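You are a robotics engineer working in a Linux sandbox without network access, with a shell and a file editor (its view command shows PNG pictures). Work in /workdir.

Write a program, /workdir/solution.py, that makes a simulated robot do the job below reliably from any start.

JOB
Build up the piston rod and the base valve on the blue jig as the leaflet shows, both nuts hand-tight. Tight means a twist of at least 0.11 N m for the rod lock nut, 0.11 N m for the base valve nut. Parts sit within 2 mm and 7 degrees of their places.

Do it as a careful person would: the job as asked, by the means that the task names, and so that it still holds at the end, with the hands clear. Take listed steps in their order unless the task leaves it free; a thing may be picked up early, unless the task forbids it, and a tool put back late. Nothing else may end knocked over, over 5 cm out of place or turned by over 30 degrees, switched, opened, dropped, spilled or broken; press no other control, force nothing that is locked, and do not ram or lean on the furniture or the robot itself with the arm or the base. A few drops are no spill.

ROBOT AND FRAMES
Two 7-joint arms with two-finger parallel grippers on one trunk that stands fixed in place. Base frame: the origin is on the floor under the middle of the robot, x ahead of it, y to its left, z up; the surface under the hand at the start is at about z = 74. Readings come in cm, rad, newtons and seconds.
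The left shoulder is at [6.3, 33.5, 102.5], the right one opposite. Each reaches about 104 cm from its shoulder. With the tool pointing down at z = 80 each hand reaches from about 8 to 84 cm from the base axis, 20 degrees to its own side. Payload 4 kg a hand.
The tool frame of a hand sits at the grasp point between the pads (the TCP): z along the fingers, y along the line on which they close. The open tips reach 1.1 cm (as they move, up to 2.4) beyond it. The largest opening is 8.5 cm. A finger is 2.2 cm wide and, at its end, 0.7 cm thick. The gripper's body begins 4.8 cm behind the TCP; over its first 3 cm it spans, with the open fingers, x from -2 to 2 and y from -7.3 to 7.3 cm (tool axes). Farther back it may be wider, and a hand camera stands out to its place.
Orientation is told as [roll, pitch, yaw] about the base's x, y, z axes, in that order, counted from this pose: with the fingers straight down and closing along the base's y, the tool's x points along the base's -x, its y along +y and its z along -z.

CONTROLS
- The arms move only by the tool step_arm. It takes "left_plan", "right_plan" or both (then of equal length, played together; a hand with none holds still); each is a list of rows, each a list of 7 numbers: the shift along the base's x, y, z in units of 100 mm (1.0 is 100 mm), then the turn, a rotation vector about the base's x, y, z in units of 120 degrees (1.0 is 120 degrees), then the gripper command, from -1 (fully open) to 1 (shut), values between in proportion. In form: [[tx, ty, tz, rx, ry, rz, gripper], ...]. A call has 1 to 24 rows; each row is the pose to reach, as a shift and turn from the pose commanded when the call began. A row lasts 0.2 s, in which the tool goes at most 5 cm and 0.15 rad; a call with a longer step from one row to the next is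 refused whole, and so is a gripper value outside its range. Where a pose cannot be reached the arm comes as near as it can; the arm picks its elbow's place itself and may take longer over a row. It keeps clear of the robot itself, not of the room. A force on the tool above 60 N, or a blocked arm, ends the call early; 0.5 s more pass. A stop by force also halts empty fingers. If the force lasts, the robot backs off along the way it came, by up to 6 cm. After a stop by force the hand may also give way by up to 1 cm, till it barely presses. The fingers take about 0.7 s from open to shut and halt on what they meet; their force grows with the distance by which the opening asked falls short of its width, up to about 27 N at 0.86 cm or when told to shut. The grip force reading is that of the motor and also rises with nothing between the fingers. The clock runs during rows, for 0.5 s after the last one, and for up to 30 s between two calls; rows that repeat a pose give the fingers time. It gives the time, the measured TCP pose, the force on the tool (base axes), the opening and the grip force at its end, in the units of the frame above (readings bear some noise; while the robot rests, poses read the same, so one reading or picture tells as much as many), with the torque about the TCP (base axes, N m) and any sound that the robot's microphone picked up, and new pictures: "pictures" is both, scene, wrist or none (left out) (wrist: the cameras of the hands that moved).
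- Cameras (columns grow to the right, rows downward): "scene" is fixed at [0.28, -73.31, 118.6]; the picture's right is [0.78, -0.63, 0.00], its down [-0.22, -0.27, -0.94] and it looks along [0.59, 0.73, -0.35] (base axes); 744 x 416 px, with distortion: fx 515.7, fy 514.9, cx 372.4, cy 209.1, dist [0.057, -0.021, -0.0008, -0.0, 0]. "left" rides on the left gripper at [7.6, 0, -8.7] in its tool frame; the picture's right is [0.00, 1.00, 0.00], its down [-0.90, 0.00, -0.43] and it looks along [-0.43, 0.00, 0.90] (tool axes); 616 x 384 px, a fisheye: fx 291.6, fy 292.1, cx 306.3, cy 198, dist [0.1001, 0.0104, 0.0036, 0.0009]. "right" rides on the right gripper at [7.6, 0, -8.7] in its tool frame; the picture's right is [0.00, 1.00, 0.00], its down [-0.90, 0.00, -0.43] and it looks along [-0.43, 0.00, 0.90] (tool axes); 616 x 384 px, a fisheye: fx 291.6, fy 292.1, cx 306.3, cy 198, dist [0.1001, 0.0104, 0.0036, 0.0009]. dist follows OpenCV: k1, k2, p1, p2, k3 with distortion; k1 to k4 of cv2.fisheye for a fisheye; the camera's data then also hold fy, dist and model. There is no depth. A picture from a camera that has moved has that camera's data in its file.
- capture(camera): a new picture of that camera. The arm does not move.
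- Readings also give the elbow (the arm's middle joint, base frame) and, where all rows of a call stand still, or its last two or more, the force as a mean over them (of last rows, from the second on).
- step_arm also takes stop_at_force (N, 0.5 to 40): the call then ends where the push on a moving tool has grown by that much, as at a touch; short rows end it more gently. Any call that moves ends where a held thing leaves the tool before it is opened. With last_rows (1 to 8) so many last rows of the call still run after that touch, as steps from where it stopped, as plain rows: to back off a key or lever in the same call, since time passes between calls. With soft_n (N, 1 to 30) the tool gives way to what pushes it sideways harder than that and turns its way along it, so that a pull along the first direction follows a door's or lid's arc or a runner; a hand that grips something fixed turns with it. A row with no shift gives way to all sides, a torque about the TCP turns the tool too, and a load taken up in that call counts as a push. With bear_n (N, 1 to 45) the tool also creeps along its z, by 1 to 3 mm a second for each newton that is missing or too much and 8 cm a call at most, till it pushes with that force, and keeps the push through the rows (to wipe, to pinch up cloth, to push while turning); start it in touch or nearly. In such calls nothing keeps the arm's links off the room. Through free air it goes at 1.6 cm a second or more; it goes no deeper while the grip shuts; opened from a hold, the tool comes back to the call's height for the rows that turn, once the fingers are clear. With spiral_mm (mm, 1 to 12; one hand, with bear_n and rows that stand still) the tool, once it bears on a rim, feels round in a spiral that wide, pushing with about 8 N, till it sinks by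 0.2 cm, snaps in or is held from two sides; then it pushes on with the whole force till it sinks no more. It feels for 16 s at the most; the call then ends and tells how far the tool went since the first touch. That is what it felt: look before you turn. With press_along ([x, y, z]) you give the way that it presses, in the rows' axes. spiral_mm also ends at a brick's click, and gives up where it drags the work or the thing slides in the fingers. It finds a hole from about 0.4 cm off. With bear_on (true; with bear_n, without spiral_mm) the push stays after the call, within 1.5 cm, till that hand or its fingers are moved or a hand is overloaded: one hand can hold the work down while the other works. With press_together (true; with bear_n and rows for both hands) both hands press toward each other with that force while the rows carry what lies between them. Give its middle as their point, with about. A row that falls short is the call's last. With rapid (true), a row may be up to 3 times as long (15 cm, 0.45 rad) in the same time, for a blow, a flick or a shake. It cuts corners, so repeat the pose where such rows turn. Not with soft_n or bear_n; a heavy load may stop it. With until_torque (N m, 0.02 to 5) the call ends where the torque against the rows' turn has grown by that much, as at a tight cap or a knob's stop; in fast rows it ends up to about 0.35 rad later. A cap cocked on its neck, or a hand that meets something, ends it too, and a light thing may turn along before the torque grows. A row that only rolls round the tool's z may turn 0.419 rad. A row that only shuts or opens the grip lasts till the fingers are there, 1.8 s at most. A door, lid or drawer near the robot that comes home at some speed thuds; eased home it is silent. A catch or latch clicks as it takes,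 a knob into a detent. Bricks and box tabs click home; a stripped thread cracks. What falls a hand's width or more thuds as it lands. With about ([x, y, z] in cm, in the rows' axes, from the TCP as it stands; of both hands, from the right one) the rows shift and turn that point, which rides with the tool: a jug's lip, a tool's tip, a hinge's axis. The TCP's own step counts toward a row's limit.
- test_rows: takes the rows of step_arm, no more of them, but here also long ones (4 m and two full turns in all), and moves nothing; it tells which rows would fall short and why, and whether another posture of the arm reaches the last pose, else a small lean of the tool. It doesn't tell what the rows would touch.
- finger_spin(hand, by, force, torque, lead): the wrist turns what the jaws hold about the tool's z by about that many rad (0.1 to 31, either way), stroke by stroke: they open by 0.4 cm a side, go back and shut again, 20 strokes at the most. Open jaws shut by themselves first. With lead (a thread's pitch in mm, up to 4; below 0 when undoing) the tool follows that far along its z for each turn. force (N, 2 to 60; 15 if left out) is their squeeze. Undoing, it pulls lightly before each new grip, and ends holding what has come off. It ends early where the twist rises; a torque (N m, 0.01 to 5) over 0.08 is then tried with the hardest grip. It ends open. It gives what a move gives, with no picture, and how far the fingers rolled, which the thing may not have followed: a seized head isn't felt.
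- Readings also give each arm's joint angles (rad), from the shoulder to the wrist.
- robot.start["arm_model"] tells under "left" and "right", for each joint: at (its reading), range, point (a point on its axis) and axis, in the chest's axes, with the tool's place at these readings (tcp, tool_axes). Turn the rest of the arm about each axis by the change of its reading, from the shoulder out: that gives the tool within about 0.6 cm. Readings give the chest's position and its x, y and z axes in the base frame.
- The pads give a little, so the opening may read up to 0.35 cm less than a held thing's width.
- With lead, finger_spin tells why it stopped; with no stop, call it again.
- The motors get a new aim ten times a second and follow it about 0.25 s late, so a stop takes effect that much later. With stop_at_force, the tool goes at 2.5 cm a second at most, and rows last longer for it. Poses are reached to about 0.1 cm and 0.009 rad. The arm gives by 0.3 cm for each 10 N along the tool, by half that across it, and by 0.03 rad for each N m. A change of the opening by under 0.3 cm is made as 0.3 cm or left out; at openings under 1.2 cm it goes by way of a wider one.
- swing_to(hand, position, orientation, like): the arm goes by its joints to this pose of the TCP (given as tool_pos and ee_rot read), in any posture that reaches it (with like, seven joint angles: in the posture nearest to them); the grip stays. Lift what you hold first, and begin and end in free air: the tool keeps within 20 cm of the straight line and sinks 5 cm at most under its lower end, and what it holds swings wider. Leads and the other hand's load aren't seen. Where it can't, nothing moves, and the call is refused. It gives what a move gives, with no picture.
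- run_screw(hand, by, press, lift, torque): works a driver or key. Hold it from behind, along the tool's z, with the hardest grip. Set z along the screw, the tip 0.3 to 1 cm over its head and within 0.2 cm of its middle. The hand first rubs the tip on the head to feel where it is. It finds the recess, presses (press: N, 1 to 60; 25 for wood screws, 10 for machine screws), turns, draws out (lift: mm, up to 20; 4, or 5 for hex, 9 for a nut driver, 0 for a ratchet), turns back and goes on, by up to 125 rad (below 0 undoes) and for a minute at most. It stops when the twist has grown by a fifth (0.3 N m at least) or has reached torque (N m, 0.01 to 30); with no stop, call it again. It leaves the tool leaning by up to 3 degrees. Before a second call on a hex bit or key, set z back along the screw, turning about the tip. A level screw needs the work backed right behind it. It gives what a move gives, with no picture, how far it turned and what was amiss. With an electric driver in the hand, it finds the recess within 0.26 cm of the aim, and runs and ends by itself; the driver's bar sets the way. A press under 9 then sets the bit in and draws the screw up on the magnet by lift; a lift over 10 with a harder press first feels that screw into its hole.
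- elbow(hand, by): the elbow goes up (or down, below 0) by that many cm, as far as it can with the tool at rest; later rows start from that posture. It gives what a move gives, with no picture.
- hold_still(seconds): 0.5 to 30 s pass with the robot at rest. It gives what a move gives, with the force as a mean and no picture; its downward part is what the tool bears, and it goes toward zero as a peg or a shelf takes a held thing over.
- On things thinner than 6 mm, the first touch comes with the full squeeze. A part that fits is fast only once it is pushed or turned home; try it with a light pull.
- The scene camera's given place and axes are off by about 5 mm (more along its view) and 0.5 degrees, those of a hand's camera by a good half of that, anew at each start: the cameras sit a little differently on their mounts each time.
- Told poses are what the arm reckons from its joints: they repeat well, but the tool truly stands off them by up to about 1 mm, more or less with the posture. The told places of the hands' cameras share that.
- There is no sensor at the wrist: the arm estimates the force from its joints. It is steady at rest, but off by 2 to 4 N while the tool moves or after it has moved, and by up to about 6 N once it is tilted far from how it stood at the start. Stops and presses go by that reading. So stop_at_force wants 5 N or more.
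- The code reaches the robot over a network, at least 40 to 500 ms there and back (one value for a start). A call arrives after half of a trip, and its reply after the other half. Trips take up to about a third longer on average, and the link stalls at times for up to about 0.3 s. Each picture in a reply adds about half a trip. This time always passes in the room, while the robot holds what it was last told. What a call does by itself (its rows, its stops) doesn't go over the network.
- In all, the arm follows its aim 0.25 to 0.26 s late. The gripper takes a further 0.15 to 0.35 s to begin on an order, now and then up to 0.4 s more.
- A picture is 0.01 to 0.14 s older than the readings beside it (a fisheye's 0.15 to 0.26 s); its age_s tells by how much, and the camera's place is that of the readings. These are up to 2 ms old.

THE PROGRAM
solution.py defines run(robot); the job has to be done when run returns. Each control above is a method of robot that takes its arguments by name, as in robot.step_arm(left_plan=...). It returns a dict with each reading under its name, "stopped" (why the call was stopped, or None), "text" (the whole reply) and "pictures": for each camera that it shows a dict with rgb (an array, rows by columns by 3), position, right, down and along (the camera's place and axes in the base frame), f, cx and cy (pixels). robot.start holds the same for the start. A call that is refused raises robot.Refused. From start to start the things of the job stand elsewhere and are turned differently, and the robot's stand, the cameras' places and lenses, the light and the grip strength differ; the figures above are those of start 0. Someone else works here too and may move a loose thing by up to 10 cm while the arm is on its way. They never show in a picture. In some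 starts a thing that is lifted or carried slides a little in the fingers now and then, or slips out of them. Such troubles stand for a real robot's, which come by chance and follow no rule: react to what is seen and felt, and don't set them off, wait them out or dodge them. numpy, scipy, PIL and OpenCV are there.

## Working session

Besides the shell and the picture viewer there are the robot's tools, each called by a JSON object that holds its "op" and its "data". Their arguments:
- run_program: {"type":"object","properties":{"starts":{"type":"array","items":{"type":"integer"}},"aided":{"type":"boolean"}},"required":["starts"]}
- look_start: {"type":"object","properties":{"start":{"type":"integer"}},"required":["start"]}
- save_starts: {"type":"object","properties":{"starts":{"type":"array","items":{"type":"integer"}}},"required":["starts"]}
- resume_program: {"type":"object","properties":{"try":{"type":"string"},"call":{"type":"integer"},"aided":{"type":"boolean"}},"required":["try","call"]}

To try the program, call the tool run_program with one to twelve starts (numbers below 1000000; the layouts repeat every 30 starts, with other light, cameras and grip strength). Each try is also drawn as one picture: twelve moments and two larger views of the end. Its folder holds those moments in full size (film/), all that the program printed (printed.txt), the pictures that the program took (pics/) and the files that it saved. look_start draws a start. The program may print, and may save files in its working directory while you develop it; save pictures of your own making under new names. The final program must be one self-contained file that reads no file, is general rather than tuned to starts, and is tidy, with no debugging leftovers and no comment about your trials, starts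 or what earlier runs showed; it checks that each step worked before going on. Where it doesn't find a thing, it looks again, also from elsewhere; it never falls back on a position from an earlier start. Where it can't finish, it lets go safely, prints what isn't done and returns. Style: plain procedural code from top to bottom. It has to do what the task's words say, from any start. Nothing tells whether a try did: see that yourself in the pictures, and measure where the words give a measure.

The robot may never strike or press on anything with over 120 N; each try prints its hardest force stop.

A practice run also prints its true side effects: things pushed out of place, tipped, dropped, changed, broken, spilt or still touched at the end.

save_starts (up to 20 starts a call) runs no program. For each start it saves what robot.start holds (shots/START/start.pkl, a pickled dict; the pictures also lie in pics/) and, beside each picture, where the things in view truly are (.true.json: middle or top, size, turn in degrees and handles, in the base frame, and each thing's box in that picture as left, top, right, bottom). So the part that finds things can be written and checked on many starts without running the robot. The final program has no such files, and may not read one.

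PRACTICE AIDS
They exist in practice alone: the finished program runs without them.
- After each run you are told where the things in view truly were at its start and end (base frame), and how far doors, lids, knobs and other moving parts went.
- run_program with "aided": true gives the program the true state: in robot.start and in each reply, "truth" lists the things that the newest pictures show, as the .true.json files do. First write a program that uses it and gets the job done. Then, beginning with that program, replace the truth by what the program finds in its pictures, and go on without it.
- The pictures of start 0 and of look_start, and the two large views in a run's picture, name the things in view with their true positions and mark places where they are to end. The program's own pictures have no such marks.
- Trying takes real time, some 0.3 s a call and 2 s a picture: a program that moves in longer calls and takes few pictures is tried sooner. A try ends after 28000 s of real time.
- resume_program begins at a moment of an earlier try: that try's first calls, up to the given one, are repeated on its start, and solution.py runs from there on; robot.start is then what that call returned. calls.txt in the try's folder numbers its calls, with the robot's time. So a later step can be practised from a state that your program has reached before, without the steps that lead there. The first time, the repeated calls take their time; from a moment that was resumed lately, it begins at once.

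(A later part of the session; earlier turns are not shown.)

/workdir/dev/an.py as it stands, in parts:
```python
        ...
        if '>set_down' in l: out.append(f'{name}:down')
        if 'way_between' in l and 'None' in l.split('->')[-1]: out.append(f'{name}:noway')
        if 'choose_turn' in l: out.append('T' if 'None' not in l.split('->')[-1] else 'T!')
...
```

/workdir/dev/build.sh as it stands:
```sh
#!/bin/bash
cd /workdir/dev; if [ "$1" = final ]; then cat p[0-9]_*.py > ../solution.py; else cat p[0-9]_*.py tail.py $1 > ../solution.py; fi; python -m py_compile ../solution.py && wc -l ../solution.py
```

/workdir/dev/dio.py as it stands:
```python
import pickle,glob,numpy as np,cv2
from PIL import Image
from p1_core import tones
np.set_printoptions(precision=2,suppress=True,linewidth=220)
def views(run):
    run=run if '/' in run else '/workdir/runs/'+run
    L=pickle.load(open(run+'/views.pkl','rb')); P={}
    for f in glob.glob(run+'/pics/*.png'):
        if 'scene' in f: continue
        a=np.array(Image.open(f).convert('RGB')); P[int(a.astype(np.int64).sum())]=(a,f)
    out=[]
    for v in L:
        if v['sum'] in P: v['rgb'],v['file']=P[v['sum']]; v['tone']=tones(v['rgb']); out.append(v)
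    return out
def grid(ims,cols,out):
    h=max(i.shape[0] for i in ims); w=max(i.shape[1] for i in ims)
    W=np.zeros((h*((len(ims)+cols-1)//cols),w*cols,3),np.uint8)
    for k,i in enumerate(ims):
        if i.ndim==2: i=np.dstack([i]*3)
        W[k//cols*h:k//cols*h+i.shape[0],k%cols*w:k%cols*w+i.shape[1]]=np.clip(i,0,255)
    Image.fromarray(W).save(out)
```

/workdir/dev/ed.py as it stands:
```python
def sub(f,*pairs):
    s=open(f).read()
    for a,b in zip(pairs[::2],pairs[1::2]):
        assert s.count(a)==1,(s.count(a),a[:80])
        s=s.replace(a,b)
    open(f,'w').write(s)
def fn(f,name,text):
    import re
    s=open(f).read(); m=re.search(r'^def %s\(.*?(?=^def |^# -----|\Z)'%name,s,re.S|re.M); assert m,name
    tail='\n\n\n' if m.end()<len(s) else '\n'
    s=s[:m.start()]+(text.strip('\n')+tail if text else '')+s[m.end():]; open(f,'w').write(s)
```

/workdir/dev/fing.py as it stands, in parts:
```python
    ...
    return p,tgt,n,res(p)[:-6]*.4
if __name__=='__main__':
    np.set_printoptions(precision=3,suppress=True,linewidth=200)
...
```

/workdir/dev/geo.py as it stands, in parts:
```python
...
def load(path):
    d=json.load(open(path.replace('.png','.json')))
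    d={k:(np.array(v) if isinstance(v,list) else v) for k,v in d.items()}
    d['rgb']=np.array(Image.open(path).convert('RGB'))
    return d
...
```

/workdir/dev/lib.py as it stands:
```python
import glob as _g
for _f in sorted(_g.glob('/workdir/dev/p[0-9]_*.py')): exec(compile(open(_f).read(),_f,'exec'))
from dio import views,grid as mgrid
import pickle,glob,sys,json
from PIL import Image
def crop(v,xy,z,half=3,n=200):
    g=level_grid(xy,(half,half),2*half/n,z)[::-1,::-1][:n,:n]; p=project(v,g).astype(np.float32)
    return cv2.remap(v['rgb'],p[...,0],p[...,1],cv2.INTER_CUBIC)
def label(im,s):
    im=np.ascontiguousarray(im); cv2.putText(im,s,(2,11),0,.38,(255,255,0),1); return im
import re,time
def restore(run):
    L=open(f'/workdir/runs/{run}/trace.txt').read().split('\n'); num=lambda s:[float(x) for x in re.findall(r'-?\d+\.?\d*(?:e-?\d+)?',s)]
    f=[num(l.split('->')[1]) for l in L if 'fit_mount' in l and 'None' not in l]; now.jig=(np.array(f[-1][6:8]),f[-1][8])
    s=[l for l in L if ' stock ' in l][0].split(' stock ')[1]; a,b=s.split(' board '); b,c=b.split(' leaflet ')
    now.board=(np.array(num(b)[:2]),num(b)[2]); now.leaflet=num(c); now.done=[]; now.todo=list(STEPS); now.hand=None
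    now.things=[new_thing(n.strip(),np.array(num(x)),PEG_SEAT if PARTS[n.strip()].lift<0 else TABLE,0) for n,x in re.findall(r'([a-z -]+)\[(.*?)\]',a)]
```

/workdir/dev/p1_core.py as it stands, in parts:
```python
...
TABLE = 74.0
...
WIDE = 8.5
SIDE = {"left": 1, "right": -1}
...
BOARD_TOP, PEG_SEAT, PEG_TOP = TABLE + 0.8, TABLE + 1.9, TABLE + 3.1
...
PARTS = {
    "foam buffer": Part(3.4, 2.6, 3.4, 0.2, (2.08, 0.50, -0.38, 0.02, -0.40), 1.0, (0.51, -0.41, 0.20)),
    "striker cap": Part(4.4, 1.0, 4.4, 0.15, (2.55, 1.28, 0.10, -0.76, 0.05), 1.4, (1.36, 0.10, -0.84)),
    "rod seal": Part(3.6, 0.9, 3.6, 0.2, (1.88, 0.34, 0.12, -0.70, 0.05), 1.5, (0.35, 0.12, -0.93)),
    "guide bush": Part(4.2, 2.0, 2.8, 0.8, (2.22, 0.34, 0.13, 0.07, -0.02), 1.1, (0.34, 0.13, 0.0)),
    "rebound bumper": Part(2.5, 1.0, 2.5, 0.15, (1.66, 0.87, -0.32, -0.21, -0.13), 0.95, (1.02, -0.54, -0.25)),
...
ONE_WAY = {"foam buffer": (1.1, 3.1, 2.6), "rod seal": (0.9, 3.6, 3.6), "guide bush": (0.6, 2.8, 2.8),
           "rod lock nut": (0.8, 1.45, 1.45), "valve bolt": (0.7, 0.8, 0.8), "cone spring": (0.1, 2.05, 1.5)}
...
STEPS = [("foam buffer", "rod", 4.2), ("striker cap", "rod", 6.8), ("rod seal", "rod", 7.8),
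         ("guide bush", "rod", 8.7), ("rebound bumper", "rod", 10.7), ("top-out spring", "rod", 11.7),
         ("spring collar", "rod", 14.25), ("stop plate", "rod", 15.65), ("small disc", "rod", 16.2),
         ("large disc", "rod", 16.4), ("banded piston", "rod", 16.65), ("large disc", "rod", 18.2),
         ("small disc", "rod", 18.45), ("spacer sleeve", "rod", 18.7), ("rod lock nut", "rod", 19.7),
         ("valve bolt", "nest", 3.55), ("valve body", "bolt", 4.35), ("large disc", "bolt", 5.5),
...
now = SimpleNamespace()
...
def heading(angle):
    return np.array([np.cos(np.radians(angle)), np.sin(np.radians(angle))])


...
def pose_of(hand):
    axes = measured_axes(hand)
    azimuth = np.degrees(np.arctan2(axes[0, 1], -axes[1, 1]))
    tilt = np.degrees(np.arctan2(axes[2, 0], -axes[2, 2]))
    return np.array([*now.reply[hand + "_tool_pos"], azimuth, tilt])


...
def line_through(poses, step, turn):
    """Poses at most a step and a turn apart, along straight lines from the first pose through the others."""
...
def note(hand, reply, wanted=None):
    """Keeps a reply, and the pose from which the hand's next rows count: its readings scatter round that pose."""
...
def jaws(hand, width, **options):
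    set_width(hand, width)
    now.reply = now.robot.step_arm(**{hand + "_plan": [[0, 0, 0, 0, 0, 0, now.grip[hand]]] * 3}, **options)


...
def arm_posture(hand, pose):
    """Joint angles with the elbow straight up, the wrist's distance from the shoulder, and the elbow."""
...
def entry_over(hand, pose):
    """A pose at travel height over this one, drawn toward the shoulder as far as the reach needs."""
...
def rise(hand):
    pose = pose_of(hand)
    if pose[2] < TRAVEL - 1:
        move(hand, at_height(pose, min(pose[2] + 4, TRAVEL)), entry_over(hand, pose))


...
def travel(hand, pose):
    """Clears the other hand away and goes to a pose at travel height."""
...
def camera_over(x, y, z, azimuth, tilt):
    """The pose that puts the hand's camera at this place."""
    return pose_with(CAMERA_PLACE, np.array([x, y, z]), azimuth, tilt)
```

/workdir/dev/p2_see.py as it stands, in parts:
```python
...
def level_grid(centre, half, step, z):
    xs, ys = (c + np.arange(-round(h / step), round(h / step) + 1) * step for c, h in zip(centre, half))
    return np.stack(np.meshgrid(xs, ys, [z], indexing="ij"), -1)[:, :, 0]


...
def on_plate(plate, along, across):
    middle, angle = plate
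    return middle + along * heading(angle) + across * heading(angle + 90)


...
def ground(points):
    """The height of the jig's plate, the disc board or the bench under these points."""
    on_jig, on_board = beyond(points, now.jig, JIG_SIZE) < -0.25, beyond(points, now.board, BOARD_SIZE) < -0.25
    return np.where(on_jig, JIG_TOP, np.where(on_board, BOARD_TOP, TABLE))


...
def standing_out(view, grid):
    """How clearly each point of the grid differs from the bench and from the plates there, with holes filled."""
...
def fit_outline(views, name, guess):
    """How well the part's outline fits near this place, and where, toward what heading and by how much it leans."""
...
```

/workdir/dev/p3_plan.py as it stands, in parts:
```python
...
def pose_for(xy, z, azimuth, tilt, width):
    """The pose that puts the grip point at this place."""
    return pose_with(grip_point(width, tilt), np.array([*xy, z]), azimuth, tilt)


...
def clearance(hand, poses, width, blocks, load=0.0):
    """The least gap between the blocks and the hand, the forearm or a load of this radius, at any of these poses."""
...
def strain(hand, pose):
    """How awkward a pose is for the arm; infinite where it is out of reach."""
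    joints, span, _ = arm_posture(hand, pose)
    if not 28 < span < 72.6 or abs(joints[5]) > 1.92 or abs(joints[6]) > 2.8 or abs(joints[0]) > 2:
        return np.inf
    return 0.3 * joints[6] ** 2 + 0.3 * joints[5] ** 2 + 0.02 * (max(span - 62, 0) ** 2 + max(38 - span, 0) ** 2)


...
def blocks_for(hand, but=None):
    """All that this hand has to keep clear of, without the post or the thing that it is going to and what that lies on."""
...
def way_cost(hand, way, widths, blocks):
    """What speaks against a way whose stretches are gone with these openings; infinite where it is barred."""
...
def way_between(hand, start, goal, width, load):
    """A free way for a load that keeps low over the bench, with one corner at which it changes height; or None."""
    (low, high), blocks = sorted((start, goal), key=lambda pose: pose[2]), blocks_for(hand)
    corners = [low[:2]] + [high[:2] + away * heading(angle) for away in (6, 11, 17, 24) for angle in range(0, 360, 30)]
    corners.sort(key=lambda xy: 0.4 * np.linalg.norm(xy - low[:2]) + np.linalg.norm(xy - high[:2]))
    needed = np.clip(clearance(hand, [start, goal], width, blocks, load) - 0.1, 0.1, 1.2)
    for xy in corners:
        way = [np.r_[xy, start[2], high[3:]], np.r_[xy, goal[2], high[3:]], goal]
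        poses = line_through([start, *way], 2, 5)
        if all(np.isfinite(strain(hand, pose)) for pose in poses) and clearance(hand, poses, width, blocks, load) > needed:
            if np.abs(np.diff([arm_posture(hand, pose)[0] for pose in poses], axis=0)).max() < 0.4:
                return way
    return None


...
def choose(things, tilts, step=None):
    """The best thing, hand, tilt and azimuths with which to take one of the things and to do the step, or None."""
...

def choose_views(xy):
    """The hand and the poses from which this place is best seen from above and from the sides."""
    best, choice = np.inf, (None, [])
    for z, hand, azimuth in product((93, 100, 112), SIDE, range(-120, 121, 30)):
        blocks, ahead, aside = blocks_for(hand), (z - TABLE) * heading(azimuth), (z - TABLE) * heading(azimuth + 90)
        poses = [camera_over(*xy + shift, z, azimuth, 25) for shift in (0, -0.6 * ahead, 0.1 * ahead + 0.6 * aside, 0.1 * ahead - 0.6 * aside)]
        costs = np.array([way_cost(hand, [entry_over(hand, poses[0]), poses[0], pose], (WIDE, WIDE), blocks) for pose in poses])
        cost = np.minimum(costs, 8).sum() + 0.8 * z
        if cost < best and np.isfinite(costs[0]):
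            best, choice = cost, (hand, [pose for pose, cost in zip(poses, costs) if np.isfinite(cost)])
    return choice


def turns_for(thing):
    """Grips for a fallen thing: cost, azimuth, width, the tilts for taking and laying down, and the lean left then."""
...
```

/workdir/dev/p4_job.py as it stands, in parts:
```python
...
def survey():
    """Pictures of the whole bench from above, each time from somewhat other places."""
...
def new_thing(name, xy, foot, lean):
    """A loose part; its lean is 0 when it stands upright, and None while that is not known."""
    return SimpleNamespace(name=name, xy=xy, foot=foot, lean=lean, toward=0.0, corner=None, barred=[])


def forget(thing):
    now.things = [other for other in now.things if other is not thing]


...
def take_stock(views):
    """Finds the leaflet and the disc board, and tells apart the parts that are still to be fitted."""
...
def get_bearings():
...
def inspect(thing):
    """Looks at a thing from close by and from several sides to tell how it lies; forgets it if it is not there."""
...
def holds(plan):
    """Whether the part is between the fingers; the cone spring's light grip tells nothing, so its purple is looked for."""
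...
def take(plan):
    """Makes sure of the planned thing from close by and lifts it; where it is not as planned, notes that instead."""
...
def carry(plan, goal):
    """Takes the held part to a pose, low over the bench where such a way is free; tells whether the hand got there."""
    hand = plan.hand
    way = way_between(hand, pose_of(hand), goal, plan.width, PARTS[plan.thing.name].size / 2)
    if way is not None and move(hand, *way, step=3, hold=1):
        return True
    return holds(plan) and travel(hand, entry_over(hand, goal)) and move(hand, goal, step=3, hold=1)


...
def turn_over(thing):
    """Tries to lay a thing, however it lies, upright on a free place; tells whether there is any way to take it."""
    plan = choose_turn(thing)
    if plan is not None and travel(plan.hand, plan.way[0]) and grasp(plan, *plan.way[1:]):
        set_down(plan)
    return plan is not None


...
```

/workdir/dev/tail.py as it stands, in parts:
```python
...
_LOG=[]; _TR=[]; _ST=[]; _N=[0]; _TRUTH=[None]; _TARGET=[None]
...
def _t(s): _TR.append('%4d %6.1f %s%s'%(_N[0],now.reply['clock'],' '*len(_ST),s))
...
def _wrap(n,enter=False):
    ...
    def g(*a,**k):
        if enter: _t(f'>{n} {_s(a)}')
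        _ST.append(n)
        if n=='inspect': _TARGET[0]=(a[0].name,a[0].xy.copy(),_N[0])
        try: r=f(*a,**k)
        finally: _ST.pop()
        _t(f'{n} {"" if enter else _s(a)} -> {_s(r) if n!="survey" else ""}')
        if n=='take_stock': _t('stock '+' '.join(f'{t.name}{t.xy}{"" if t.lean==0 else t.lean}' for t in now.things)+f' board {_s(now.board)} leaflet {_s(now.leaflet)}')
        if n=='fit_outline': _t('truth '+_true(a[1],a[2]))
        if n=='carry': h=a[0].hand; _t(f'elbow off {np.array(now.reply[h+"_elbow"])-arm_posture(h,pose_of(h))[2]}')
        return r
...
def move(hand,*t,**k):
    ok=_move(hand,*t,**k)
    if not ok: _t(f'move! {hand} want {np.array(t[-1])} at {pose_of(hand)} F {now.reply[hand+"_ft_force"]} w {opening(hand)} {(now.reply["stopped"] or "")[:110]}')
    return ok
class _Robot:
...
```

```bash
cd /workdir/dev; cat > e30.py <<'E'
from lib import *
num=lambda s:[float(x) for x in re.findall(r'-?\d+\.?\d*(?:e-?\d+)?',s)]
def replay(run):
    restore(run)
    for l in open(f'/workdir/runs/{run}/trace.txt'):
        if ' stock ' in l:
            a=l.split(' stock ')[1].split(' board ')[0]
            now.things=[new_thing(n.replace('None','').strip(),np.array(num(x)),PEG_SEAT if PARTS[n.replace('None','').strip()].lift<0 else TABLE,0) for n,x in re.findall(r'([A-Za-z -]+)\[(.*?)\]',a)]
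        if 'fit  -> True' in l: now.done.append(now.todo.pop(0))
        if '>put_on' in l:
            xy=np.array(num(l.split('<')[1])[:2]); t=min(now.things,key=lambda t:np.linalg.norm(t.xy-xy)); forget(t)
        if 'way_between' in l:
            a=l.split('way_between (')[1].split('->')[0]; v=num(a); yield a.split(',')[0],np.array(v[:5]),np.array(v[5:10]),v[10],v[11],l
if __name__=='__main__':
  for run in ('032_start266','032_start267','032_start265'):
    for h,s,g,w,ld,l in replay(run):
        if 'None' in l:
            blocks=blocks_for(h); low,high=s,g
            corners = [low[:2]] + [high[:2] + away * heading(angle) for away in (6, 11, 17, 24) for angle in range(0, 360, 30)]
            needed = np.clip(clearance(h, [s, g], w, blocks, ld) - 0.1, 0.1, 1.2); why={}
            for xy in corners:
                way = [np.r_[xy, s[2], high[3:]], np.r_[xy, g[2], high[3:]], g]; poses = line_through([s, *way], 2, 5)
                k='reach' if not all(np.isfinite(strain(h,p)) for p in poses) else 'clear' if clearance(h,poses,w,blocks,ld)<=needed else 'jump'
                why[k]=why.get(k,0)+1
            print(run[-3:],now.todo[0][0],h,s,g,f'{needed:.1f}',why,arm_posture(h,s)[0],arm_posture(h,g)[0])
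E
python e30.py
```

```text
266 foam buffer left [ 61.25  33.55  82.08 -10.03  37.82] [ 54.25   0.81  98.52 -30.07  38.  ] 1.2 {'jump': 25, 'clear': 18, 'reach': 6} [-0.11  0.65  0.    2.13  0.56 -0.33 -0.31] [ 0.62  0.34  0.    1.89  0.23  0.26 -0.3 ]
266 rod seal left [ 65.71  10.83  82.01 -20.13  37.82] [ 54.27   0.81  98.5  -30.07  38.  ] 1.2 {'jump': 19, 'clear': 24, 'reach': 6} [ 0.36  0.75  0.    1.86 -0.03 -0.12  0.03] [ 0.62  0.34  0.    1.89  0.23  0.26 -0.3 ]
266 rebound bumper right [ 46.36 -11.57  82.1  -10.33  37.93] [54.14 -5.87 98.53 29.93 38.  ] 1.2 {'reach': 11, 'clear': 20, 'jump': 18} [ 0.85  0.62  0.    2.25 -1.4  -0.57  0.45] [ 0.51  0.29  0.    1.97 -0.04  0.22  0.05]
266 top-out spring left [72.84 29.36 82.02  0.09 37.99] [ 54.21   0.84  98.69 -30.07  38.  ] 1.2 {'jump': 25, 'clear': 18, 'reach': 6} [ 0.08  0.79  0.    1.74 -0.77 -0.07  0.7 ] [ 0.62  0.34  0.    1.89  0.23  0.26 -0.29]
266 spring collar right [39.24  8.53 82.11 80.01 37.93] [54.15 -5.87 98.51 29.93 38.  ] 1.2 {'jump': 15, 'clear': 25, 'reach': 9} [ 0.65  0.66  0.    2.1   1.28 -0.45 -0.62] [ 0.51  0.29  0.    1.97 -0.04  0.22  0.05]
266 stop plate right [ 59.83 -38.54  82.12 -20.02  37.87] [54.14 -5.88 98.38 29.93 38.  ] 1.2 {'jump': 18, 'clear': 21, 'reach': 10} [ 0.03  0.65  0.    2.15 -0.7  -0.36  0.36] [ 0.51  0.29  0.    1.97 -0.04  0.22  0.05]
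266 small disc right [ 62.7  -33.68  82.15 -30.29  37.7 ] [54.13 -5.88 98.4  29.93 38.  ] 1.2 {'jump': 24, 'clear': 16, 'reach': 9} [ 0.22  0.7   0.    1.97 -1.47 -0.43  0.82] [ 0.51  0.29  0.    1.97 -0.04  0.22  0.05]
266 small disc right [ 65.51 -29.16  82.16  19.97  37.7 ] [54.13 -5.88 98.4  29.93 38.  ] 1.2 {'jump': 24, 'clear': 16, 'reach': 9} [-0.06  0.71  0.    1.96  1.07 -0.28 -0.72] [ 0.51  0.29  0.    1.97 -0.04  0.22  0.05]
266 large disc right [ 64.69 -41.37  82.08  -9.6   37.99] [54.15 -5.87 98.37 29.93 38.  ] 1.2 {'jump': 19, 'clear': 20, 'reach': 10} [-0.13  0.69  0.    2.01 -0.11 -0.22  0.07] [ 0.51  0.29  0.    1.97 -0.04  0.22  0.05]
266 banded piston right [ 72.92 -14.79  82.01  -0.09  37.87] [54.17 -5.86 98.48 29.93 38.  ] 1.2 {'jump': 8, 'clear': 32, 'reach': 9} [ 0.36  0.84  0.    1.61  1.3   0.23 -1.59] [ 0.51  0.29  0.    1.97 -0.04  0.22  0.05]
266 large disc right [ 67.52 -36.77  81.94  10.22  38.22] [54.15 -5.87 98.37 29.93 38.  ] 1.2 {'jump': 14, 'clear': 25, 'reach': 10} [-0.17  0.73  0.    1.91  1.01 -0.25 -0.72] [ 0.51  0.29  0.    1.97 -0.04  0.22  0.05]
266 spacer sleeve left [ 38.37 -22.08  82.11 -59.87  38.1 ] [ 54.2    0.85  98.55 -30.07  38.  ] 1.2 {'jump': 29, 'clear': 14, 'reach': 6} [ 1.04  0.75  0.    1.85  0.04 -0.12 -0.03] [ 0.62  0.34  0.    1.89  0.23  0.26 -0.3 ]
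267 striker cap right [ 55.2  -10.92  81.95  40.06  37.99] [58.81 -9.72 98.37 19.7  38.  ] 1.2 {'jump': 14, 'clear': 29, 'reach': 6} [ 0.28  0.65  0.    2.15  0.76 -0.38 -0.38] [ 0.45  0.34  0.    1.9   0.26  0.25 -0.34]
267 rod seal right [ 52.04 -19.62  81.99 -19.97  37.87] [58.75 -9.74 98.5  19.7  38.  ] 1.2 {'jump': 19, 'clear': 23, 'reach': 7} [ 0.61  0.64  0.    2.2  -1.38 -0.54  0.51] [ 0.45  0.34  0.    1.9   0.26  0.26 -0.34]
267 stop plate right [ 70.89 -38.07  82.09   9.89  38.1 ] [58.69 -9.77 98.38 19.7  38.  ] 1.2 {'jump': 19, 'clear': 23, 'reach': 7} [-0.18  0.77  0.    1.78  1.36 -0.22 -1.07] [ 0.45  0.34  0.    1.9   0.27  0.25 -0.34]
267 small disc right [ 68.7  -27.14  82.14   9.79  37.82] [58.68 -9.77 98.4  19.7  38.  ] 1.2 {'jump': 25, 'clear': 17, 'reach': 7} [ 0.06  0.73  0.    1.88  0.49 -0.15 -0.4 ] [ 0.45  0.34  0.    1.9   0.27  0.25 -0.34]
267 large disc right [ 74.19 -25.89  82.1   -0.3   37.82] [58.7  -9.76 98.37 19.7  38.  ] 1.2 {'jump': 10, 'clear': 32, 'reach': 7} [ 0.15  0.81  0.    1.67  1.55  0.09 -1.67] [ 0.45  0.34  0.    1.9   0.27  0.25 -0.34]
267 banded piston left [ 41.86 -20.94  82.03 -60.37  38.1 ] [ 59.32  -3.97  98.48 -30.3   38.  ] 1.2 {'jump': 26, 'clear': 20, 'reach': 3} [ 0.95  0.76  0.    1.82  0.54 -0.12 -0.46] [ 0.64  0.48  0.    1.66  0.2   0.35 -0.27]
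267 small disc right [ 69.76 -32.6   82.13   9.94  37.93] [58.68 -9.77 98.4  19.7  38.  ] 1.2 {'jump': 23, 'clear': 19, 'reach': 7} [-0.06  0.75  0.    1.84  0.98 -0.17 -0.79] [ 0.45  0.34  0.    1.9   0.27  0.25 -0.34]
267 spacer sleeve right [ 53.16 -42.14  82.11 -49.96  37.99] [58.68 -9.77 98.55 19.7  38.  ] 1.2 {'jump': 29, 'clear': 13, 'reach': 7} [ 0.16  0.64  0.    2.17 -1.48 -0.56  0.55] [ 0.45  0.33  0.    1.9   0.26  0.26 -0.34]
265 valve bolt right [69.31  5.89 82.18 92.27 37.93] [53.48 -3.66 83.06 10.   38.  ] 1.2 {'clear': 25, 'jump': 19, 'reach': 5} [ 0.3   1.15  0.    0.84 -0.74  1.08  1.65] [ 0.74  0.65  0.    2.06 -1.16 -0.37  0.68]
```

```bash
cd /workdir/dev; cat > e31.py <<'E'
from lib import *
V=views('032_start266'); I=[v for v in V if v['tag']=='inspect']
G={}
for v in I: G.setdefault(v['target'][2],[]).append(v)
ims=[]
for k,vs in G.items():
    now.jig,now.board=vs[0]['jig'],vs[0]['board']; name,xy,_=vs[0]['target']
    grid = level_grid(xy, (6, 6), 0.07, float(ground(xy)) + 0.5)
    for v in vs: ims.append(crop(v,xy,74.5,6,172))
    for v in vs: ims.append(standing_out(v,grid)[::-1,::-1]*255)
    t=time.time(); print(fit_outline(vs,name,xy),time.time()-t)
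mgrid(ims,8,'/tmp/a.png')
E
python e31.py; python - <<'E'
import pickle
s=pickle.load(open('/workdir/shots/0/start.pkl','rb')) if __import__('os').path.exists('/workdir/shots/0/start.pkl') else None
import glob
if s is None: s=pickle.load(open(glob.glob('/workdir/shots/*/start.pkl')[0],'rb'))
m=s['arm_model']['left']; print([j['range'] for j in (m['joints'] if isinstance(m,dict) else m)])
E
```

```text
(np.float64(0.4997935974957246), array([ 45.88, -30.53]), np.float64(459.2239684467478), np.float64(1.9443604324722514)) 1.289607048034668
(np.float64(0.5049530969553354), array([ 45.86, -30.52]), np.float64(505.9945410417396), np.float64(2.2107944898310734)) 1.2417504787445068
(np.float64(0.7382268605269084), array([ 46.68, -32.21]), np.float64(187.37575670607038), np.float64(177.99770075649434)) 1.305656909942627Traceback (most recent call last):
  File "<stdin>", line 5, in <module>
KeyError: 'joints'
```

View /tmp/a.png

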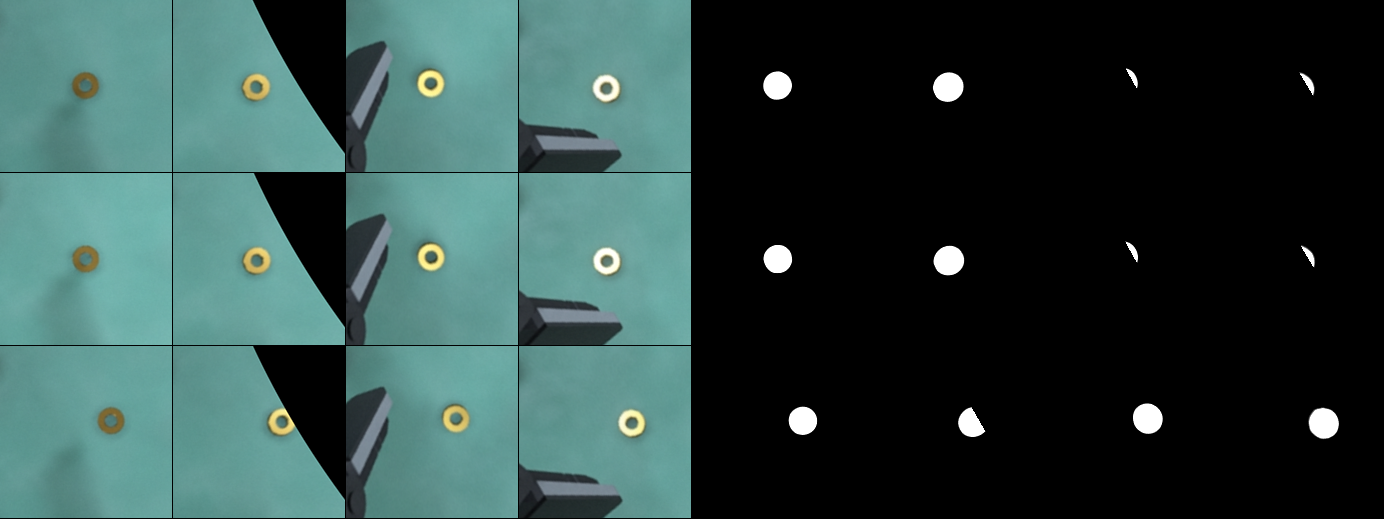

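```bash
cd /workdir/dev; python - <<'E'
import pickle,glob
s=pickle.load(open(glob.glob('/workdir/shots/*/start.pkl')[0],'rb'))
print(str(s['arm_model']['left'])[:900])
E
cat > /tmp/ed1.py <<'E'
from ed import *
sub('p3_plan.py','''            if np.abs(np.diff([arm_posture(hand, pose)[0] for pose in poses], axis=0)).max() < 0.4:
                return way
''','''            return way
''')
fn('p3_plan.py','choose_views','''
def choose_views(xy):
    """The hand and the poses from which this place is best seen from above and from all sides."""
    best, choice = np.inf, (None, [])
    for z, hand, azimuth in product((92, 100, 112), SIDE, range(-120, 121, 30)):
        blocks, shifts = blocks_for(hand), (z - TABLE) * np.array([heading(azimuth), heading(azimuth + 90)])
        poses = [camera_over(*xy + np.dot(shift, shifts), z, azimuth, tilt) for *shift, tilt in
                 ((0, 0, 15), (-0.75, 0, 52), (0, 0.7, 12), (0, -0.7, 12), (0.5, 0, -12))]
        costs = np.array([way_cost(hand, [entry_over(hand, poses[0]), poses[0], pose], (WIDE, WIDE), blocks) for pose in poses])
        cost = np.minimum(costs, 8).sum() + 0.8 * z
        if cost < best and np.isfinite(costs[0]):
            best, choice = cost, (hand, [pose for pose, cost in zip(poses, costs) if np.isfinite(cost)])
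    return choice
''')
sub('p4_job.py','''    if way is not None and move(hand, *way, step=3, hold=1):
        return True
''','''    if way is not None and move(hand, *way, step=3, hold=1):
        if np.abs(now.reply[hand + "_joint angles"] - arm_posture(hand, goal)[0]).max() < 1.8:
            return True
''')
sub('tail.py','''_t(f'elbow off {np.array(now.reply[h+"_elbow"])-arm_posture(h,pose_of(h))[2]}')''','''_t(f'elbow off {np.array(now.reply[h+"_elbow"])-arm_posture(h,pose_of(h))[2]} joints {now.reply[h+"_joint angles"]-arm_posture(h,pose_of(h))[0]}')''')
E
PYTHONPATH=. python /tmp/ed1.py
cat > x8.py <<'E'
def run(robot):
    try: exp(_Robot(robot))
    except Exception: print(_tb.format_exc()[-900:])
    finally:
        _pk.dump(_LOG,open('views.pkl','wb')); open('trace.txt','w').write('\n'.join(_TR)+'\n')
_TN={'small disc':'small valve disc','large disc':'large valve disc'}
def exp(robot):
    now.robot, now.hand, now.aim = robot, None, {}
    for hand in SIDE: note(hand, robot.start)
    now.grip, now.mount = {hand: -1.0 for hand in SIDE}, {hand: np.zeros(6) for hand in SIDE}
    now.todo, now.things, now.not_there, now.sighted, now.jig_for = list(STEPS), [], [], {}, {}
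    now.done, now.surveys, now.leaflet, now.board, now.first_map = [], 0, None, None, None
    get_bearings()
    rng=np.random.default_rng(int(abs(robot.start['left_tool_pos'][0]*100+robot.start['pictures']['scene']['rgb'][::7,::7].sum())))
    names=list(PARTS); weights=np.array([3 if n in ONE_WAY else 2 if 'disc' in n else 1 for n in names],float)
    for name in rng.choice(names,_COUNT,replace=False,p=weights/weights.sum()):
        name=str(name); step=next(s for s in STEPS if s[0]==name); now.todo=[step]+[s for s in STEPS if s is not step]; now.surveyed_for=step
        got=False
        for _ in range(4):
            things=[t for t in now.things if t.name==name and t.lean==0]
            plan=things and choose(things,(0,7) if name=='cone spring' else (38,30,46,22,54))
            if not plan: break
            if take(plan): got=True; break
        if not got: print(name,'NOT TAKEN'); continue
        h=plan.hand; blocks=blocks_for(h); kind=rng.choice(['bench','board','jig'],p=[.3,.6,.1] if PARTS[name].lift<0 else [.7,.1,.2]); pose=None
        for k in range(400):
            xy=rng.uniform((40,-45),(80,45)) if kind=='bench' or k>200 else on_plate(now.board,*rng.uniform((-8,-5),(8,5))) if kind=='board' else on_plate(now.jig,*rng.uniform((-11,-7),(11,7)))
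            z=TABLE+rng.choice([5.5,7,12,20],p=[.4,.3,.2,.1]); p=pose_for(xy,z,rng.uniform(-100,100),rng.uniform(-44,60),plan.width)
            if np.isfinite(way_cost(h,[entry_over(h,p),p],[plan.width+2],blocks)) and all(np.linalg.norm(t.xy-xy)>3 for t in now.things if t.foot==TABLE): pose=p; break
        travel(h,entry_over(h,pose)); move(h,pose); held=holds(plan); jaws(h,plan.width+2); rise(h)
        _t(f'DROP {name} {kind} {pose} held {held}'); n0=len(_LOG); c0=now.reply['clock']
        count=sum(s[0]==name for s in STEPS); take_stock(survey()); turns=0; last=now.surveys+2; res='LOOP'
        for _ in range(12):
            things=[t for t in now.things if t.name==name]; odd=[t for t in things if t.lean!=0]
            if len(things)==count and not odd: res='ok'; break
            if not odd:
                if now.surveys>=last: res='LOST'; break
                take_stock(survey())
            elif odd[0].lean is None: inspect(odd[0])
            else:
                turns+=1
                if not turn_over(odd[0]): res='NOTURN'; break
        tr=[[t for t in (v['truth'] or []) if t['name']==_TN.get(name,name) and t['centre'][2]!=76.0] for v in _LOG[n0:]]; tr=[t[0] for t in tr if t]
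        f=lambda t:f"{t['centre']} t{t.get('tilt')}"
        line=f"{name} {kind} z{z-74:.0f}: {f(tr[0]) if tr else '?'} -> {res} turns {turns} {f(tr[-1]) if tr and turns else ''}"; _t('RESULT '+line); _OUT.append(line)
        for t in now.things:
            if t.lean is None and t.name!=name: inspect(t)
    print(sum(' ok ' in l for l in _OUT),'of',len(_OUT))
_OUT=[]; _COUNT=7
E
./build.sh x8.py; python - <<'E'
import sys; sys.path.insert(0,'/workdir/dev')
from lib import *
restore('032_start266')
for xy in ((45.8,-30.5),(60,-30),(70,-10),(30,0),(20,20),(85,10),(63,-7)):
    t=time.time(); h,p=choose_views(np.array(xy)); print(xy,h,len(p),p[0] if p else '',round(time.time()-t,1))
E
```

```text
{'at': [0.24312, 0.34907, -0.42272, 1.22609, 0.14085, 1.59523, 2.50141], 'range': [[-3.05433, 3.05433], [-2.19911, 2.19911], [-3.05433, 3.05433], [0.03491, 2.53073], [-3.05433, 3.05433], [-2.04204, 2.04204], [-3.05433, 3.05433]], 'point': [[6.0, 33.0, -12.84], [6.13, 33.52, 0.0], [13.27, 32.41, 19.77], [19.87, 30.17, 39.63], [36.21, 17.23, 40.22], [44.7, 10.89, 40.47], [44.68, 10.88, 23.73]], 'axis': [[0.0, 0.0, -1.0], [0.2407, 0.9706, 0.0], [0.332, -0.0823, 0.9397], [0.5937, 0.7924, -0.1403], [0.8021, -0.5967, 0.024], [0.5969, 0.8023, 0.0], [-0.0003, 0.0002, -1.0]], 'slides': [False, False, False, False, False, False, False], 'tcp': [44.68, 10.89, 9.52], 'tool_axes': [[-1.0, -0.0006, 0.0003], [-0.0006, 1.0, 0.0002], [-0.0003, 0.0002, -1.0]]}
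1384 ../solution.py
(45.8, -30.5) left 4 [ 43.26 -26.09  81.63 -60.    15.  ] 0.6
(60, -30) right 5 [ 55.59 -27.46  81.63 -30.    15.  ] 0.6
(70, -10) right 4 [ 70.   -15.09  81.63  90.    15.  ] 0.5
(30, 0) left 5 [25.59 -2.54 81.63 30.   15.  ] 0.6
(20, 20) right 5 [14.91 20.   81.63  0.   15.  ] 0.4
(85, 10) left 3 [79.91 10.   81.63  0.   15.  ] 0.4
(63, -7) right 3 [ 60.46 -11.41  81.63  60.    15.  ] 0.6
```

{"op": "run_program", "data": {"starts": [268,269,270,271,272,273], "aided": true}}

```text
start 268: the program ran to its end; ended at 1699 s after 709 calls; force stops 0; side effects: none; picture: runs/033_start268/film.png
truly, at the start (base frame, cm): foam buffer middle [44.1, 16.0, 75.3], turned 28.0 degrees; striker cap middle [77.7, 33.4, 74.5], turned -118.0 degrees; rod seal middle [71.4, 26.1, 74.4], turned 44.0 degrees; guide bush middle [72.0, 45.7, 75.0], turned -26.0 degrees; rebound bumper middle [71.8, 17.8, 74.5], turned -14.0 degrees; top-out spring middle [67.9, 7.6, 75.3], turned 127.0 degrees; spring collar middle [37.9, 35.4, 74.4], turned -115.0 degrees; stop plate middle [59.7, -20.2, 76.1], turned -89.0 degrees; small valve disc middle [59.4, -9.0, 76.0], turned -89.0 degrees; large valve disc middle [65.0, -8.9, 76.0], turned -89.0 degrees; banded piston middle [57.5, -30.3, 74.7], turned -58.0 degrees; large valve disc middle [65.1, -14.5, 76.0], turned -89.0 degrees; small valve disc middle [59.5, -14.6, 76.0], turned -89.0 degrees; spacer sleeve middle [50.4, -2.1, 74.5], turned -143.0 degrees; valve body middle [63.8, -0.8, 74.5], turned 177.0 degrees; large valve disc middle [65.3, -20.1, 76.0], turned -89.0 degrees
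truly, at the end (base frame, cm): foam buffer middle [44.1, 16.0, 75.3], turned 28.0 degrees; striker cap middle [38.0, -8.0, 74.5], turned -38.0 degrees; rod seal middle [71.4, 26.1, 74.4], turned 44.0 degrees; guide bush middle [41.3, 39.5, 75.0], turned 18.0 degrees; rebound bumper middle [71.8, 17.8, 74.5], turned -14.0 degrees; top-out spring middle [67.9, 7.6, 75.3], turned 127.0 degrees; spring collar middle [37.9, 35.4, 74.4], turned -115.0 degrees; stop plate middle [59.7, -20.2, 76.1], turned -89.0 degrees; small valve disc middle [59.3, -11.5, 74.9], turned 157.0 degrees; large valve disc middle [64.6, -9.3, 75.9], turned -81.0 degrees; banded piston middle [57.5, -30.3, 74.7], turned -58.0 degrees; large valve disc middle [65.1, -14.5, 76.0], turned -89.0 degrees; small valve disc middle [59.5, -14.6, 76.0], turned -89.0 degrees; spacer sleeve middle [43.9, -25.7, 74.5], turned 37.0 degrees; valve body middle [61.9, -10.5, 75.3], turned 84.0 degrees; large valve disc middle [65.3, -20.1, 76.0], turned -89.0 degrees
cone spring NOT TAKEN
4 of 6

start 269: the program ran to its end; ended at 1151 s after 552 calls; force stops 0; side effects: none; picture: runs/033_start269/film.png
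truly, at the start (base frame, cm): foam buffer middle [45.3, 25.9, 75.3], turned 18.0 degrees; striker cap middle [45.8, -3.4, 74.5], turned -92.0 degrees; rod seal middle [56.6, 14.4, 74.4], turned -166.0 degrees; guide bush middle [71.0, -5.7, 75.0], turned 66.0 degrees; rebound bumper middle [49.4, 13.0, 74.5], turned -172.0 degrees; top-out spring middle [39.8, -3.6, 75.3], turned -25.0 degrees; spring collar middle [64.9, 30.2, 74.4], turned -106.0 degrees; stop plate middle [66.4, -33.0, 76.1], turned -68.0 degrees; small valve disc middle [62.2, -22.6, 76.0], turned -68.0 degrees; large valve disc middle [67.4, -20.5, 76.0], turned -68.0 degrees; banded piston middle [48.9, -40.2, 74.7], turned -2.0 degrees; large valve disc middle [69.5, -25.7, 76.0], turned -68.0 degrees; small valve disc middle [64.3, -27.8, 76.0], turned -68.0 degrees; spacer sleeve middle [45.9, -9.5, 74.5], turned -89.0 degrees; valve body middle [49.3, -17.4, 74.5], turned 45.0 degrees; large valve disc middle [71.6, -30.9, 76.0], turned -68.0 degrees
truly, at the end (base frame, cm): foam buffer middle [38.0, -16.0, 75.3], turned 67.0 degrees; striker cap middle [48.5, 5.3, 74.5], turned -88.0 degrees; rod seal middle [42.2, 1.9, 74.4], turned -167.0 degrees; guide bush middle [71.0, -5.7, 75.0], turned 66.0 degrees; rebound bumper middle [49.4, 13.0, 74.5], turned -172.0 degrees; top-out spring middle [39.8, -3.6, 75.3], turned -25.0 degrees; spring collar middle [64.9, 30.2, 74.4], turned -106.0 degrees; stop plate middle [66.4, -33.0, 76.1], turned -68.0 degrees; small valve disc middle [53.7, -32.1, 74.1], turned -22.0 degrees; large valve disc middle [65.4, -20.1, 74.9], turned -89.0 degrees; banded piston middle [50.5, -6.3, 74.7], turned -18.0 degrees; large valve disc middle [69.5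, -25.7, 76.0], turned -68.0 degrees; small valve disc middle [64.3, -27.8, 76.0], turned -68.0 degrees; spacer sleeve middle [45.9, -9.5, 74.5], turned -89.0 degrees; valve body middle [49.3, -17.4, 74.5], turned 45.0 degrees; large valve disc middle [71.6, -30.9, 76.0], turned -68.0 degrees
cone spring NOT TAKEN
5 of 6

start 270: the program ran to its end; ended at 1202 s after 554 calls; force stops 0; side effects: none; picture: runs/033_start270/film.png
truly, at the start (base frame, cm): foam buffer middle [70.5, 10.7, 75.3], turned 53.0 degrees; striker cap middle [56.3, 27.4, 74.5], turned 1.0 degrees; rod seal middle [47.4, 29.1, 74.4], turned 149.0 degrees; guide bush middle [49.7, 15.7, 75.0], turned -166.0 degrees; rebound bumper middle [48.7, 0.0, 74.5], turned 120.0 degrees; top-out spring middle [73.3, -8.8, 75.3], turned -150.0 degrees; spring collar middle [74.1, 19.4, 74.4], turned 91.0 degrees; stop plate middle [65.6, -28.8, 76.1], turned -86.0 degrees; small valve disc middle [64.9, -17.6, 76.0], turned -86.0 degrees; large valve disc middle [70.5, -17.3, 76.0], turned -86.0 degrees; banded piston middle [51.7, -25.6, 74.7], turned -132.0 degrees; large valve disc middle [70.8, -22.9, 76.0], turned -86.0 degrees; small valve disc middle [65.3, -23.2, 76.0], turned -86.0 degrees; spacer sleeve middle [55.2, -15.2, 74.5], turned 101.0 degrees; valve body middle [43.4, -32.6, 74.5], turned -36.0 degrees; large valve disc middle [71.2, -28.4, 76.0], turned -86.0 degrees
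truly, at the end (base frame, cm): 
base valve nut NOT TAKEN
6 of 6

start 271: the program ran to its end; ended at 1314 s after 667 calls; force stops 0; side effects: none; picture: runs/033_start271/film.png
truly, at the start (base frame, cm): foam buffer middle [53.7, 16.3, 75.3], turned -178.0 degrees; striker cap middle [69.1, 5.4, 74.5], turned -122.0 degrees; rod seal middle [46.0, -0.7, 74.4], turned 19.0 degrees; guide bush middle [45.7, 23.2, 75.0], turned 108.0 degrees; rebound bumper middle [36.4, -4.3, 74.5], turned -50.0 degrees; top-out spring middle [84.2, 12.0, 75.3], turned 169.0 degrees; spring collar middle [76.3, 13.8, 74.4], turned -9.0 degrees; stop plate middle [66.8, -40.1, 76.1], turned -78.0 degrees; small valve disc middle [64.5, -29.1, 76.0], turned -78.0 degrees; large valve disc middle [70.0, -28.0, 76.0], turned -78.0 degrees; banded piston middle [40.1, -32.8, 74.7], turned -122.0 degrees; large valve disc middle [71.1, -33.4, 76.0], turned -78.0 degrees; small valve disc middle [65.6, -34.6, 76.0], turned -78.0 degrees; spacer sleeve middle [55.0, -18.9, 74.5], turned -78.0 degrees; valve body middle [49.6, -17.4, 74.5], turned 163.0 degrees; large valve disc middle [72.3, -38.9, 76.0], turned -78.0 degrees
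truly, at the end (base frame, cm): foam buffer middle [53.7, 16.3, 75.3], turned -178.0 degrees; striker cap middle [68.6, -37.7, 75.3], turned 61.0 degrees; rod seal middle [46.0, -0.7, 74.4], turned 19.0 degrees; guide bush middle [45.7, 23.2, 75.0], turned 108.0 degrees; rebound bumper middle [36.4, -4.3, 74.5], turned -50.0 degrees; top-out spring middle [84.2, 12.0, 75.3], turned 169.0 degrees; spring collar middle [76.3, 13.8, 74.4], turned -9.0 degrees; stop plate middle [38.2, 10.3, 74.2], turned -170.0 degrees; small valve disc middle [64.5, -29.1, 76.0], turned -78.0 degrees; large valve disc middle [68.5, -37.7, 75.9], turned -43.0 degrees; banded piston middle [40.1, -32.8, 74.7], turned -122.0 degrees; large valve disc middle [71.1, -33.5, 76.0], turned -78.0 degrees; small valve disc middle [64.5, -32.2, 74.9], turned 177.0 degrees; spacer sleeve middle [55.0, -18.9, 74.5], turned -78.0 degrees; valve body middle [60.9, -18.5, 75.7], turned -176.0 degrees; large valve disc middle [72.3, -38.9, 76.0], turned -78.0 degrees
5 of 7

start 272: the program ran to its end; ended at 1576 s after 744 calls; force stops 0; side effects: none; picture: runs/033_start272/film.png
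truly, at the start (base frame, cm): foam buffer middle [59.0, 8.0, 75.3], turned -158.0 degrees; striker cap middle [52.0, -0.7, 74.5], turned 99.0 degrees; rod seal middle [73.5, 13.7, 74.4], turned 48.0 degrees; guide bush middle [50.5, 16.6, 75.0], turned -27.0 degrees; rebound bumper middle [57.9, 13.5, 74.5], turned 106.0 degrees; top-out spring middle [92.8, 8.2, 75.3], turned -95.0 degrees; spring collar middle [74.1, -7.8, 74.4], turned -157.0 degrees; stop plate middle [70.6, -34.4, 76.1], turned -80.0 degrees; small valve disc middle [68.6, -23.4, 76.0], turned -80.0 degrees; large valve disc middle [74.1, -22.4, 76.0], turned -80.0 degrees; banded piston middle [67.4, -44.7, 74.7], turned -58.0 degrees; large valve disc middle [75.1, -27.9, 76.0], turned -80.0 degrees; small valve disc middle [69.6, -28.9, 76.0], turned -80.0 degrees; spacer sleeve middle [56.3, -33.3, 74.5], turned 12.0 degrees; valve body middle [59.7, -21.8, 74.5], turned 66.0 degrees; large valve disc middle [76.1, -33.4, 76.0], turned -80.0 degrees
truly, at the end (base frame, cm): foam buffer middle [59.0, 8.0, 75.3], turned -158.0 degrees; striker cap middle [52.0, -0.7, 74.5], turned 99.0 degrees; rod seal middle [63.7, -29.2, 74.4], turned 53.0 degrees; guide bush middle [72.1, -10.6, 75.0], turned -13.0 degrees; rebound bumper middle [57.9, 13.5, 74.5], turned 106.0 degrees; top-out spring middle [92.8, 8.2, 75.3], turned -95.0 degrees; spring collar middle [74.1, -7.8, 74.4], turned -157.0 degrees; stop plate middle [70.6, -34.5, 76.1], turned -85.0 degrees; small valve disc middle [68.5, -25.1, 74.9], turned -172.0 degrees; large valve disc middle [60.7, -7.9, 75.3], turned -171.0 degrees; banded piston middle [67.4, -44.7, 74.7], turned -58.0 degrees; large valve disc middle [75.1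, -27.9, 76.0], turned -80.0 degrees; small valve disc middle [69.6, -28.9, 76.0], turned -80.0 degrees; spacer sleeve middle [50.0, 32.0, 74.5], turned -173.0 degrees; valve body middle [59.7, -21.8, 74.5], turned 66.0 degrees; large valve disc middle [75.1, -35.4, 74.9], turned -150.0 degrees
cone spring NOT TAKEN
3 of 6

start 273: the program ran to its end; ended at 1257 s after 532 calls; force stops 0; side effects: none; picture: runs/033_start273/film.png
truly, at the start (base frame, cm): foam buffer middle [85.7, 29.5, 75.3], turned -110.0 degrees; striker cap middle [71.4, 14.8, 74.5], turned 173.0 degrees; rod seal middle [48.1, -7.6, 74.4], turned 124.0 degrees; guide bush middle [32.5, 3.0, 75.0], turned -125.0 degrees; rebound bumper middle [54.6, 11.9, 74.5], turned 8.0 degrees; top-out spring middle [81.9, 21.2, 75.3], turned -145.0 degrees; spring collar middle [58.8, 21.7, 74.4], turned -142.0 degrees; stop plate middle [61.1, -38.2, 76.1], turned -114.0 degrees; small valve disc middle [65.7, -28.0, 76.0], turned -114.0 degrees; large valve disc middle [70.8, -30.2, 76.0], turned -114.0 degrees; banded piston middle [50.6, -22.0, 74.7], turned -35.0 degrees; large valve disc middle [68.5, -35.4, 76.0], turned -114.0 degrees; small valve disc middle [63.4, -33.1, 76.0], turned -114.0 degrees; spacer sleeve middle [33.5, -26.1, 74.5], turned -108.0 degrees; valve body middle [68.9, -17.7, 74.5], turned -177.0 degrees; large valve disc middle [66.3, -40.5, 76.0], turned -114.0 degrees
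truly, at the end (base frame, cm): 
6 of 7
```

```bash
cd /workdir/runs; grep -h RESULT 033_*/trace.txt | cut -c20-; grep -n -B14 -m1 'DROP' 033_start269/trace.txt | head -0; awk '/cone spring/{print}' 033_start269/trace.txt | grep -v ' stock ' | head -12 | cut -c1-220
```

```text
spacer sleeve bench z12: [43.9, -25.7, 74.5] t180 -> ok turns 0 
base valve nut bench z12: ? -> ok turns 1 
guide bush bench z6: [41.3, 39.5, 75.0] t0 -> ok turns 0 
valve bolt bench z20: ? -> LOOP turns 6 
valve body board z20: [61.9, -10.5, 75.3] t180 -> LOST turns 0 
striker cap bench z6: [50.1, 8.6, 75.4] t153 -> ok turns 2 [38.0, -8.0, 74.5] t180
rod seal bench z20: [42.2, 1.9, 74.4] t180 -> ok turns 0 
small disc board z6: [72.3, -23.9, 74.6] t31 -> ok turns 1 [53.7, -32.1, 74.1] t0
rod lock nut bench z6: ? -> ok turns 0 
foam buffer jig z20: [52.7, -8.8, 75.6] t90 -> ok turns 1 [38.0, -16.0, 75.3] t0
banded piston bench z7: [50.5, -6.3, 74.7] t0 -> ok turns 0 
valve bolt board z7: ? -> LOST turns 0 
rod lock nut bench z7: ? -> ok turns 2 
foam buffer bench z7: [40.4, 28.4, 75.3] t0 -> ok turns 0 
striker cap bench z12: [53.6, 27.2, 74.5] t0 -> ok turns 0 
rebound bumper bench z12: ? -> ok turns 0 
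large disc bench z12: ? -> ok turns 0 
valve bolt bench z7: ? -> ok turns 1 
stop plate bench z6: [38.2, 10.3, 74.2] t0 -> ok turns 0 
rod lock nut jig z7: ? -> ok turns 0 
striker cap board z20: [68.6, -37.7, 75.3] t0 -> ok turns 0 
large disc board z7: [68.5, -37.7, 75.9] t0 -> LOST turns 0 
valve bolt bench z6: ? -> ok turns 0 
base valve nut jig z12: ? -> ok turns 0 
valve body jig z6: [60.9, -18.5, 75.7] t0 -> LOST turns 0 
rod seal bench z6: [63.7, -29.2, 74.4] t0 -> ok turns 0 
small disc board z20: [68.5, -25.1, 74.9] t0 -> LOST turns 0 
guide bush jig z12: [72.1, -10.6, 75.0] t0 -> LOST turns 0 
large disc bench z12: [60.7, -7.9, 75.3] t0 -> ok turns 0 
spacer sleeve bench z6: [48.8, 33.9, 74.9] t90 -> ok turns 1 [50.0, 32.0, 74.5] t180
valve bolt board z7: ? -> LOST turns 0 
valve bolt board z7: ? -> LOST turns 0 
top-out spring bench z7: [42.3, -7.8, 75.1] t90 -> ok turns 1 [38.0, -8.0, 75.3] t0
rod lock nut board z20: ? -> ok turns 0 
guide bush bench z7: [66.4, -48.5, 75.0] t0 -> ok turns 0 
rebound bumper bench z6: ? -> ok turns 0 
stop plate board z6: ? -> ok turns 0 
foam buffer bench z6: ? -> ok turns 0 
 184  387.7 choose ((<cone spring [ 41.89 -27.62] foot 74.0 lean 0 to 0>),(0,7)) -> <cone spring [ 41.89 -27.62] right t0 10/180 post None>
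 184  387.7 >take (<cone spring [ 41.89 -27.62] right t0 10/180 post None>)
 187  396.7  part_centre (view,cone spring,[ 41.89 -27.62],74.00,0.84) -> [ 42.14 -27.41]
 187  396.7  face_share (view,cone spring,[ 42.14 -27.41],74.00) -> 0.77
 187  396.7  >grasp (<cone spring [ 42.14 -27.41] right t0 10/180 post None>,[ 42.14 -27.41  81.93  10.     0.  ],[ 42.14 -27.41  76.55  10.     0.  ])
 199  411.1   holds (<cone spring [ 42.14 -27.41] right t0 10/180 post None>) -> False
 254  525.2 >inspect (<cone spring [ 42.14 -27.41] foot 74.0 lean None to 0>)
 265  551.5  fit_outline ((view,view,view,view),cone spring,[ 42.14 -27.41]) -> (0.54,[ 41.79 -27.5 ],214.05,6.13)
```

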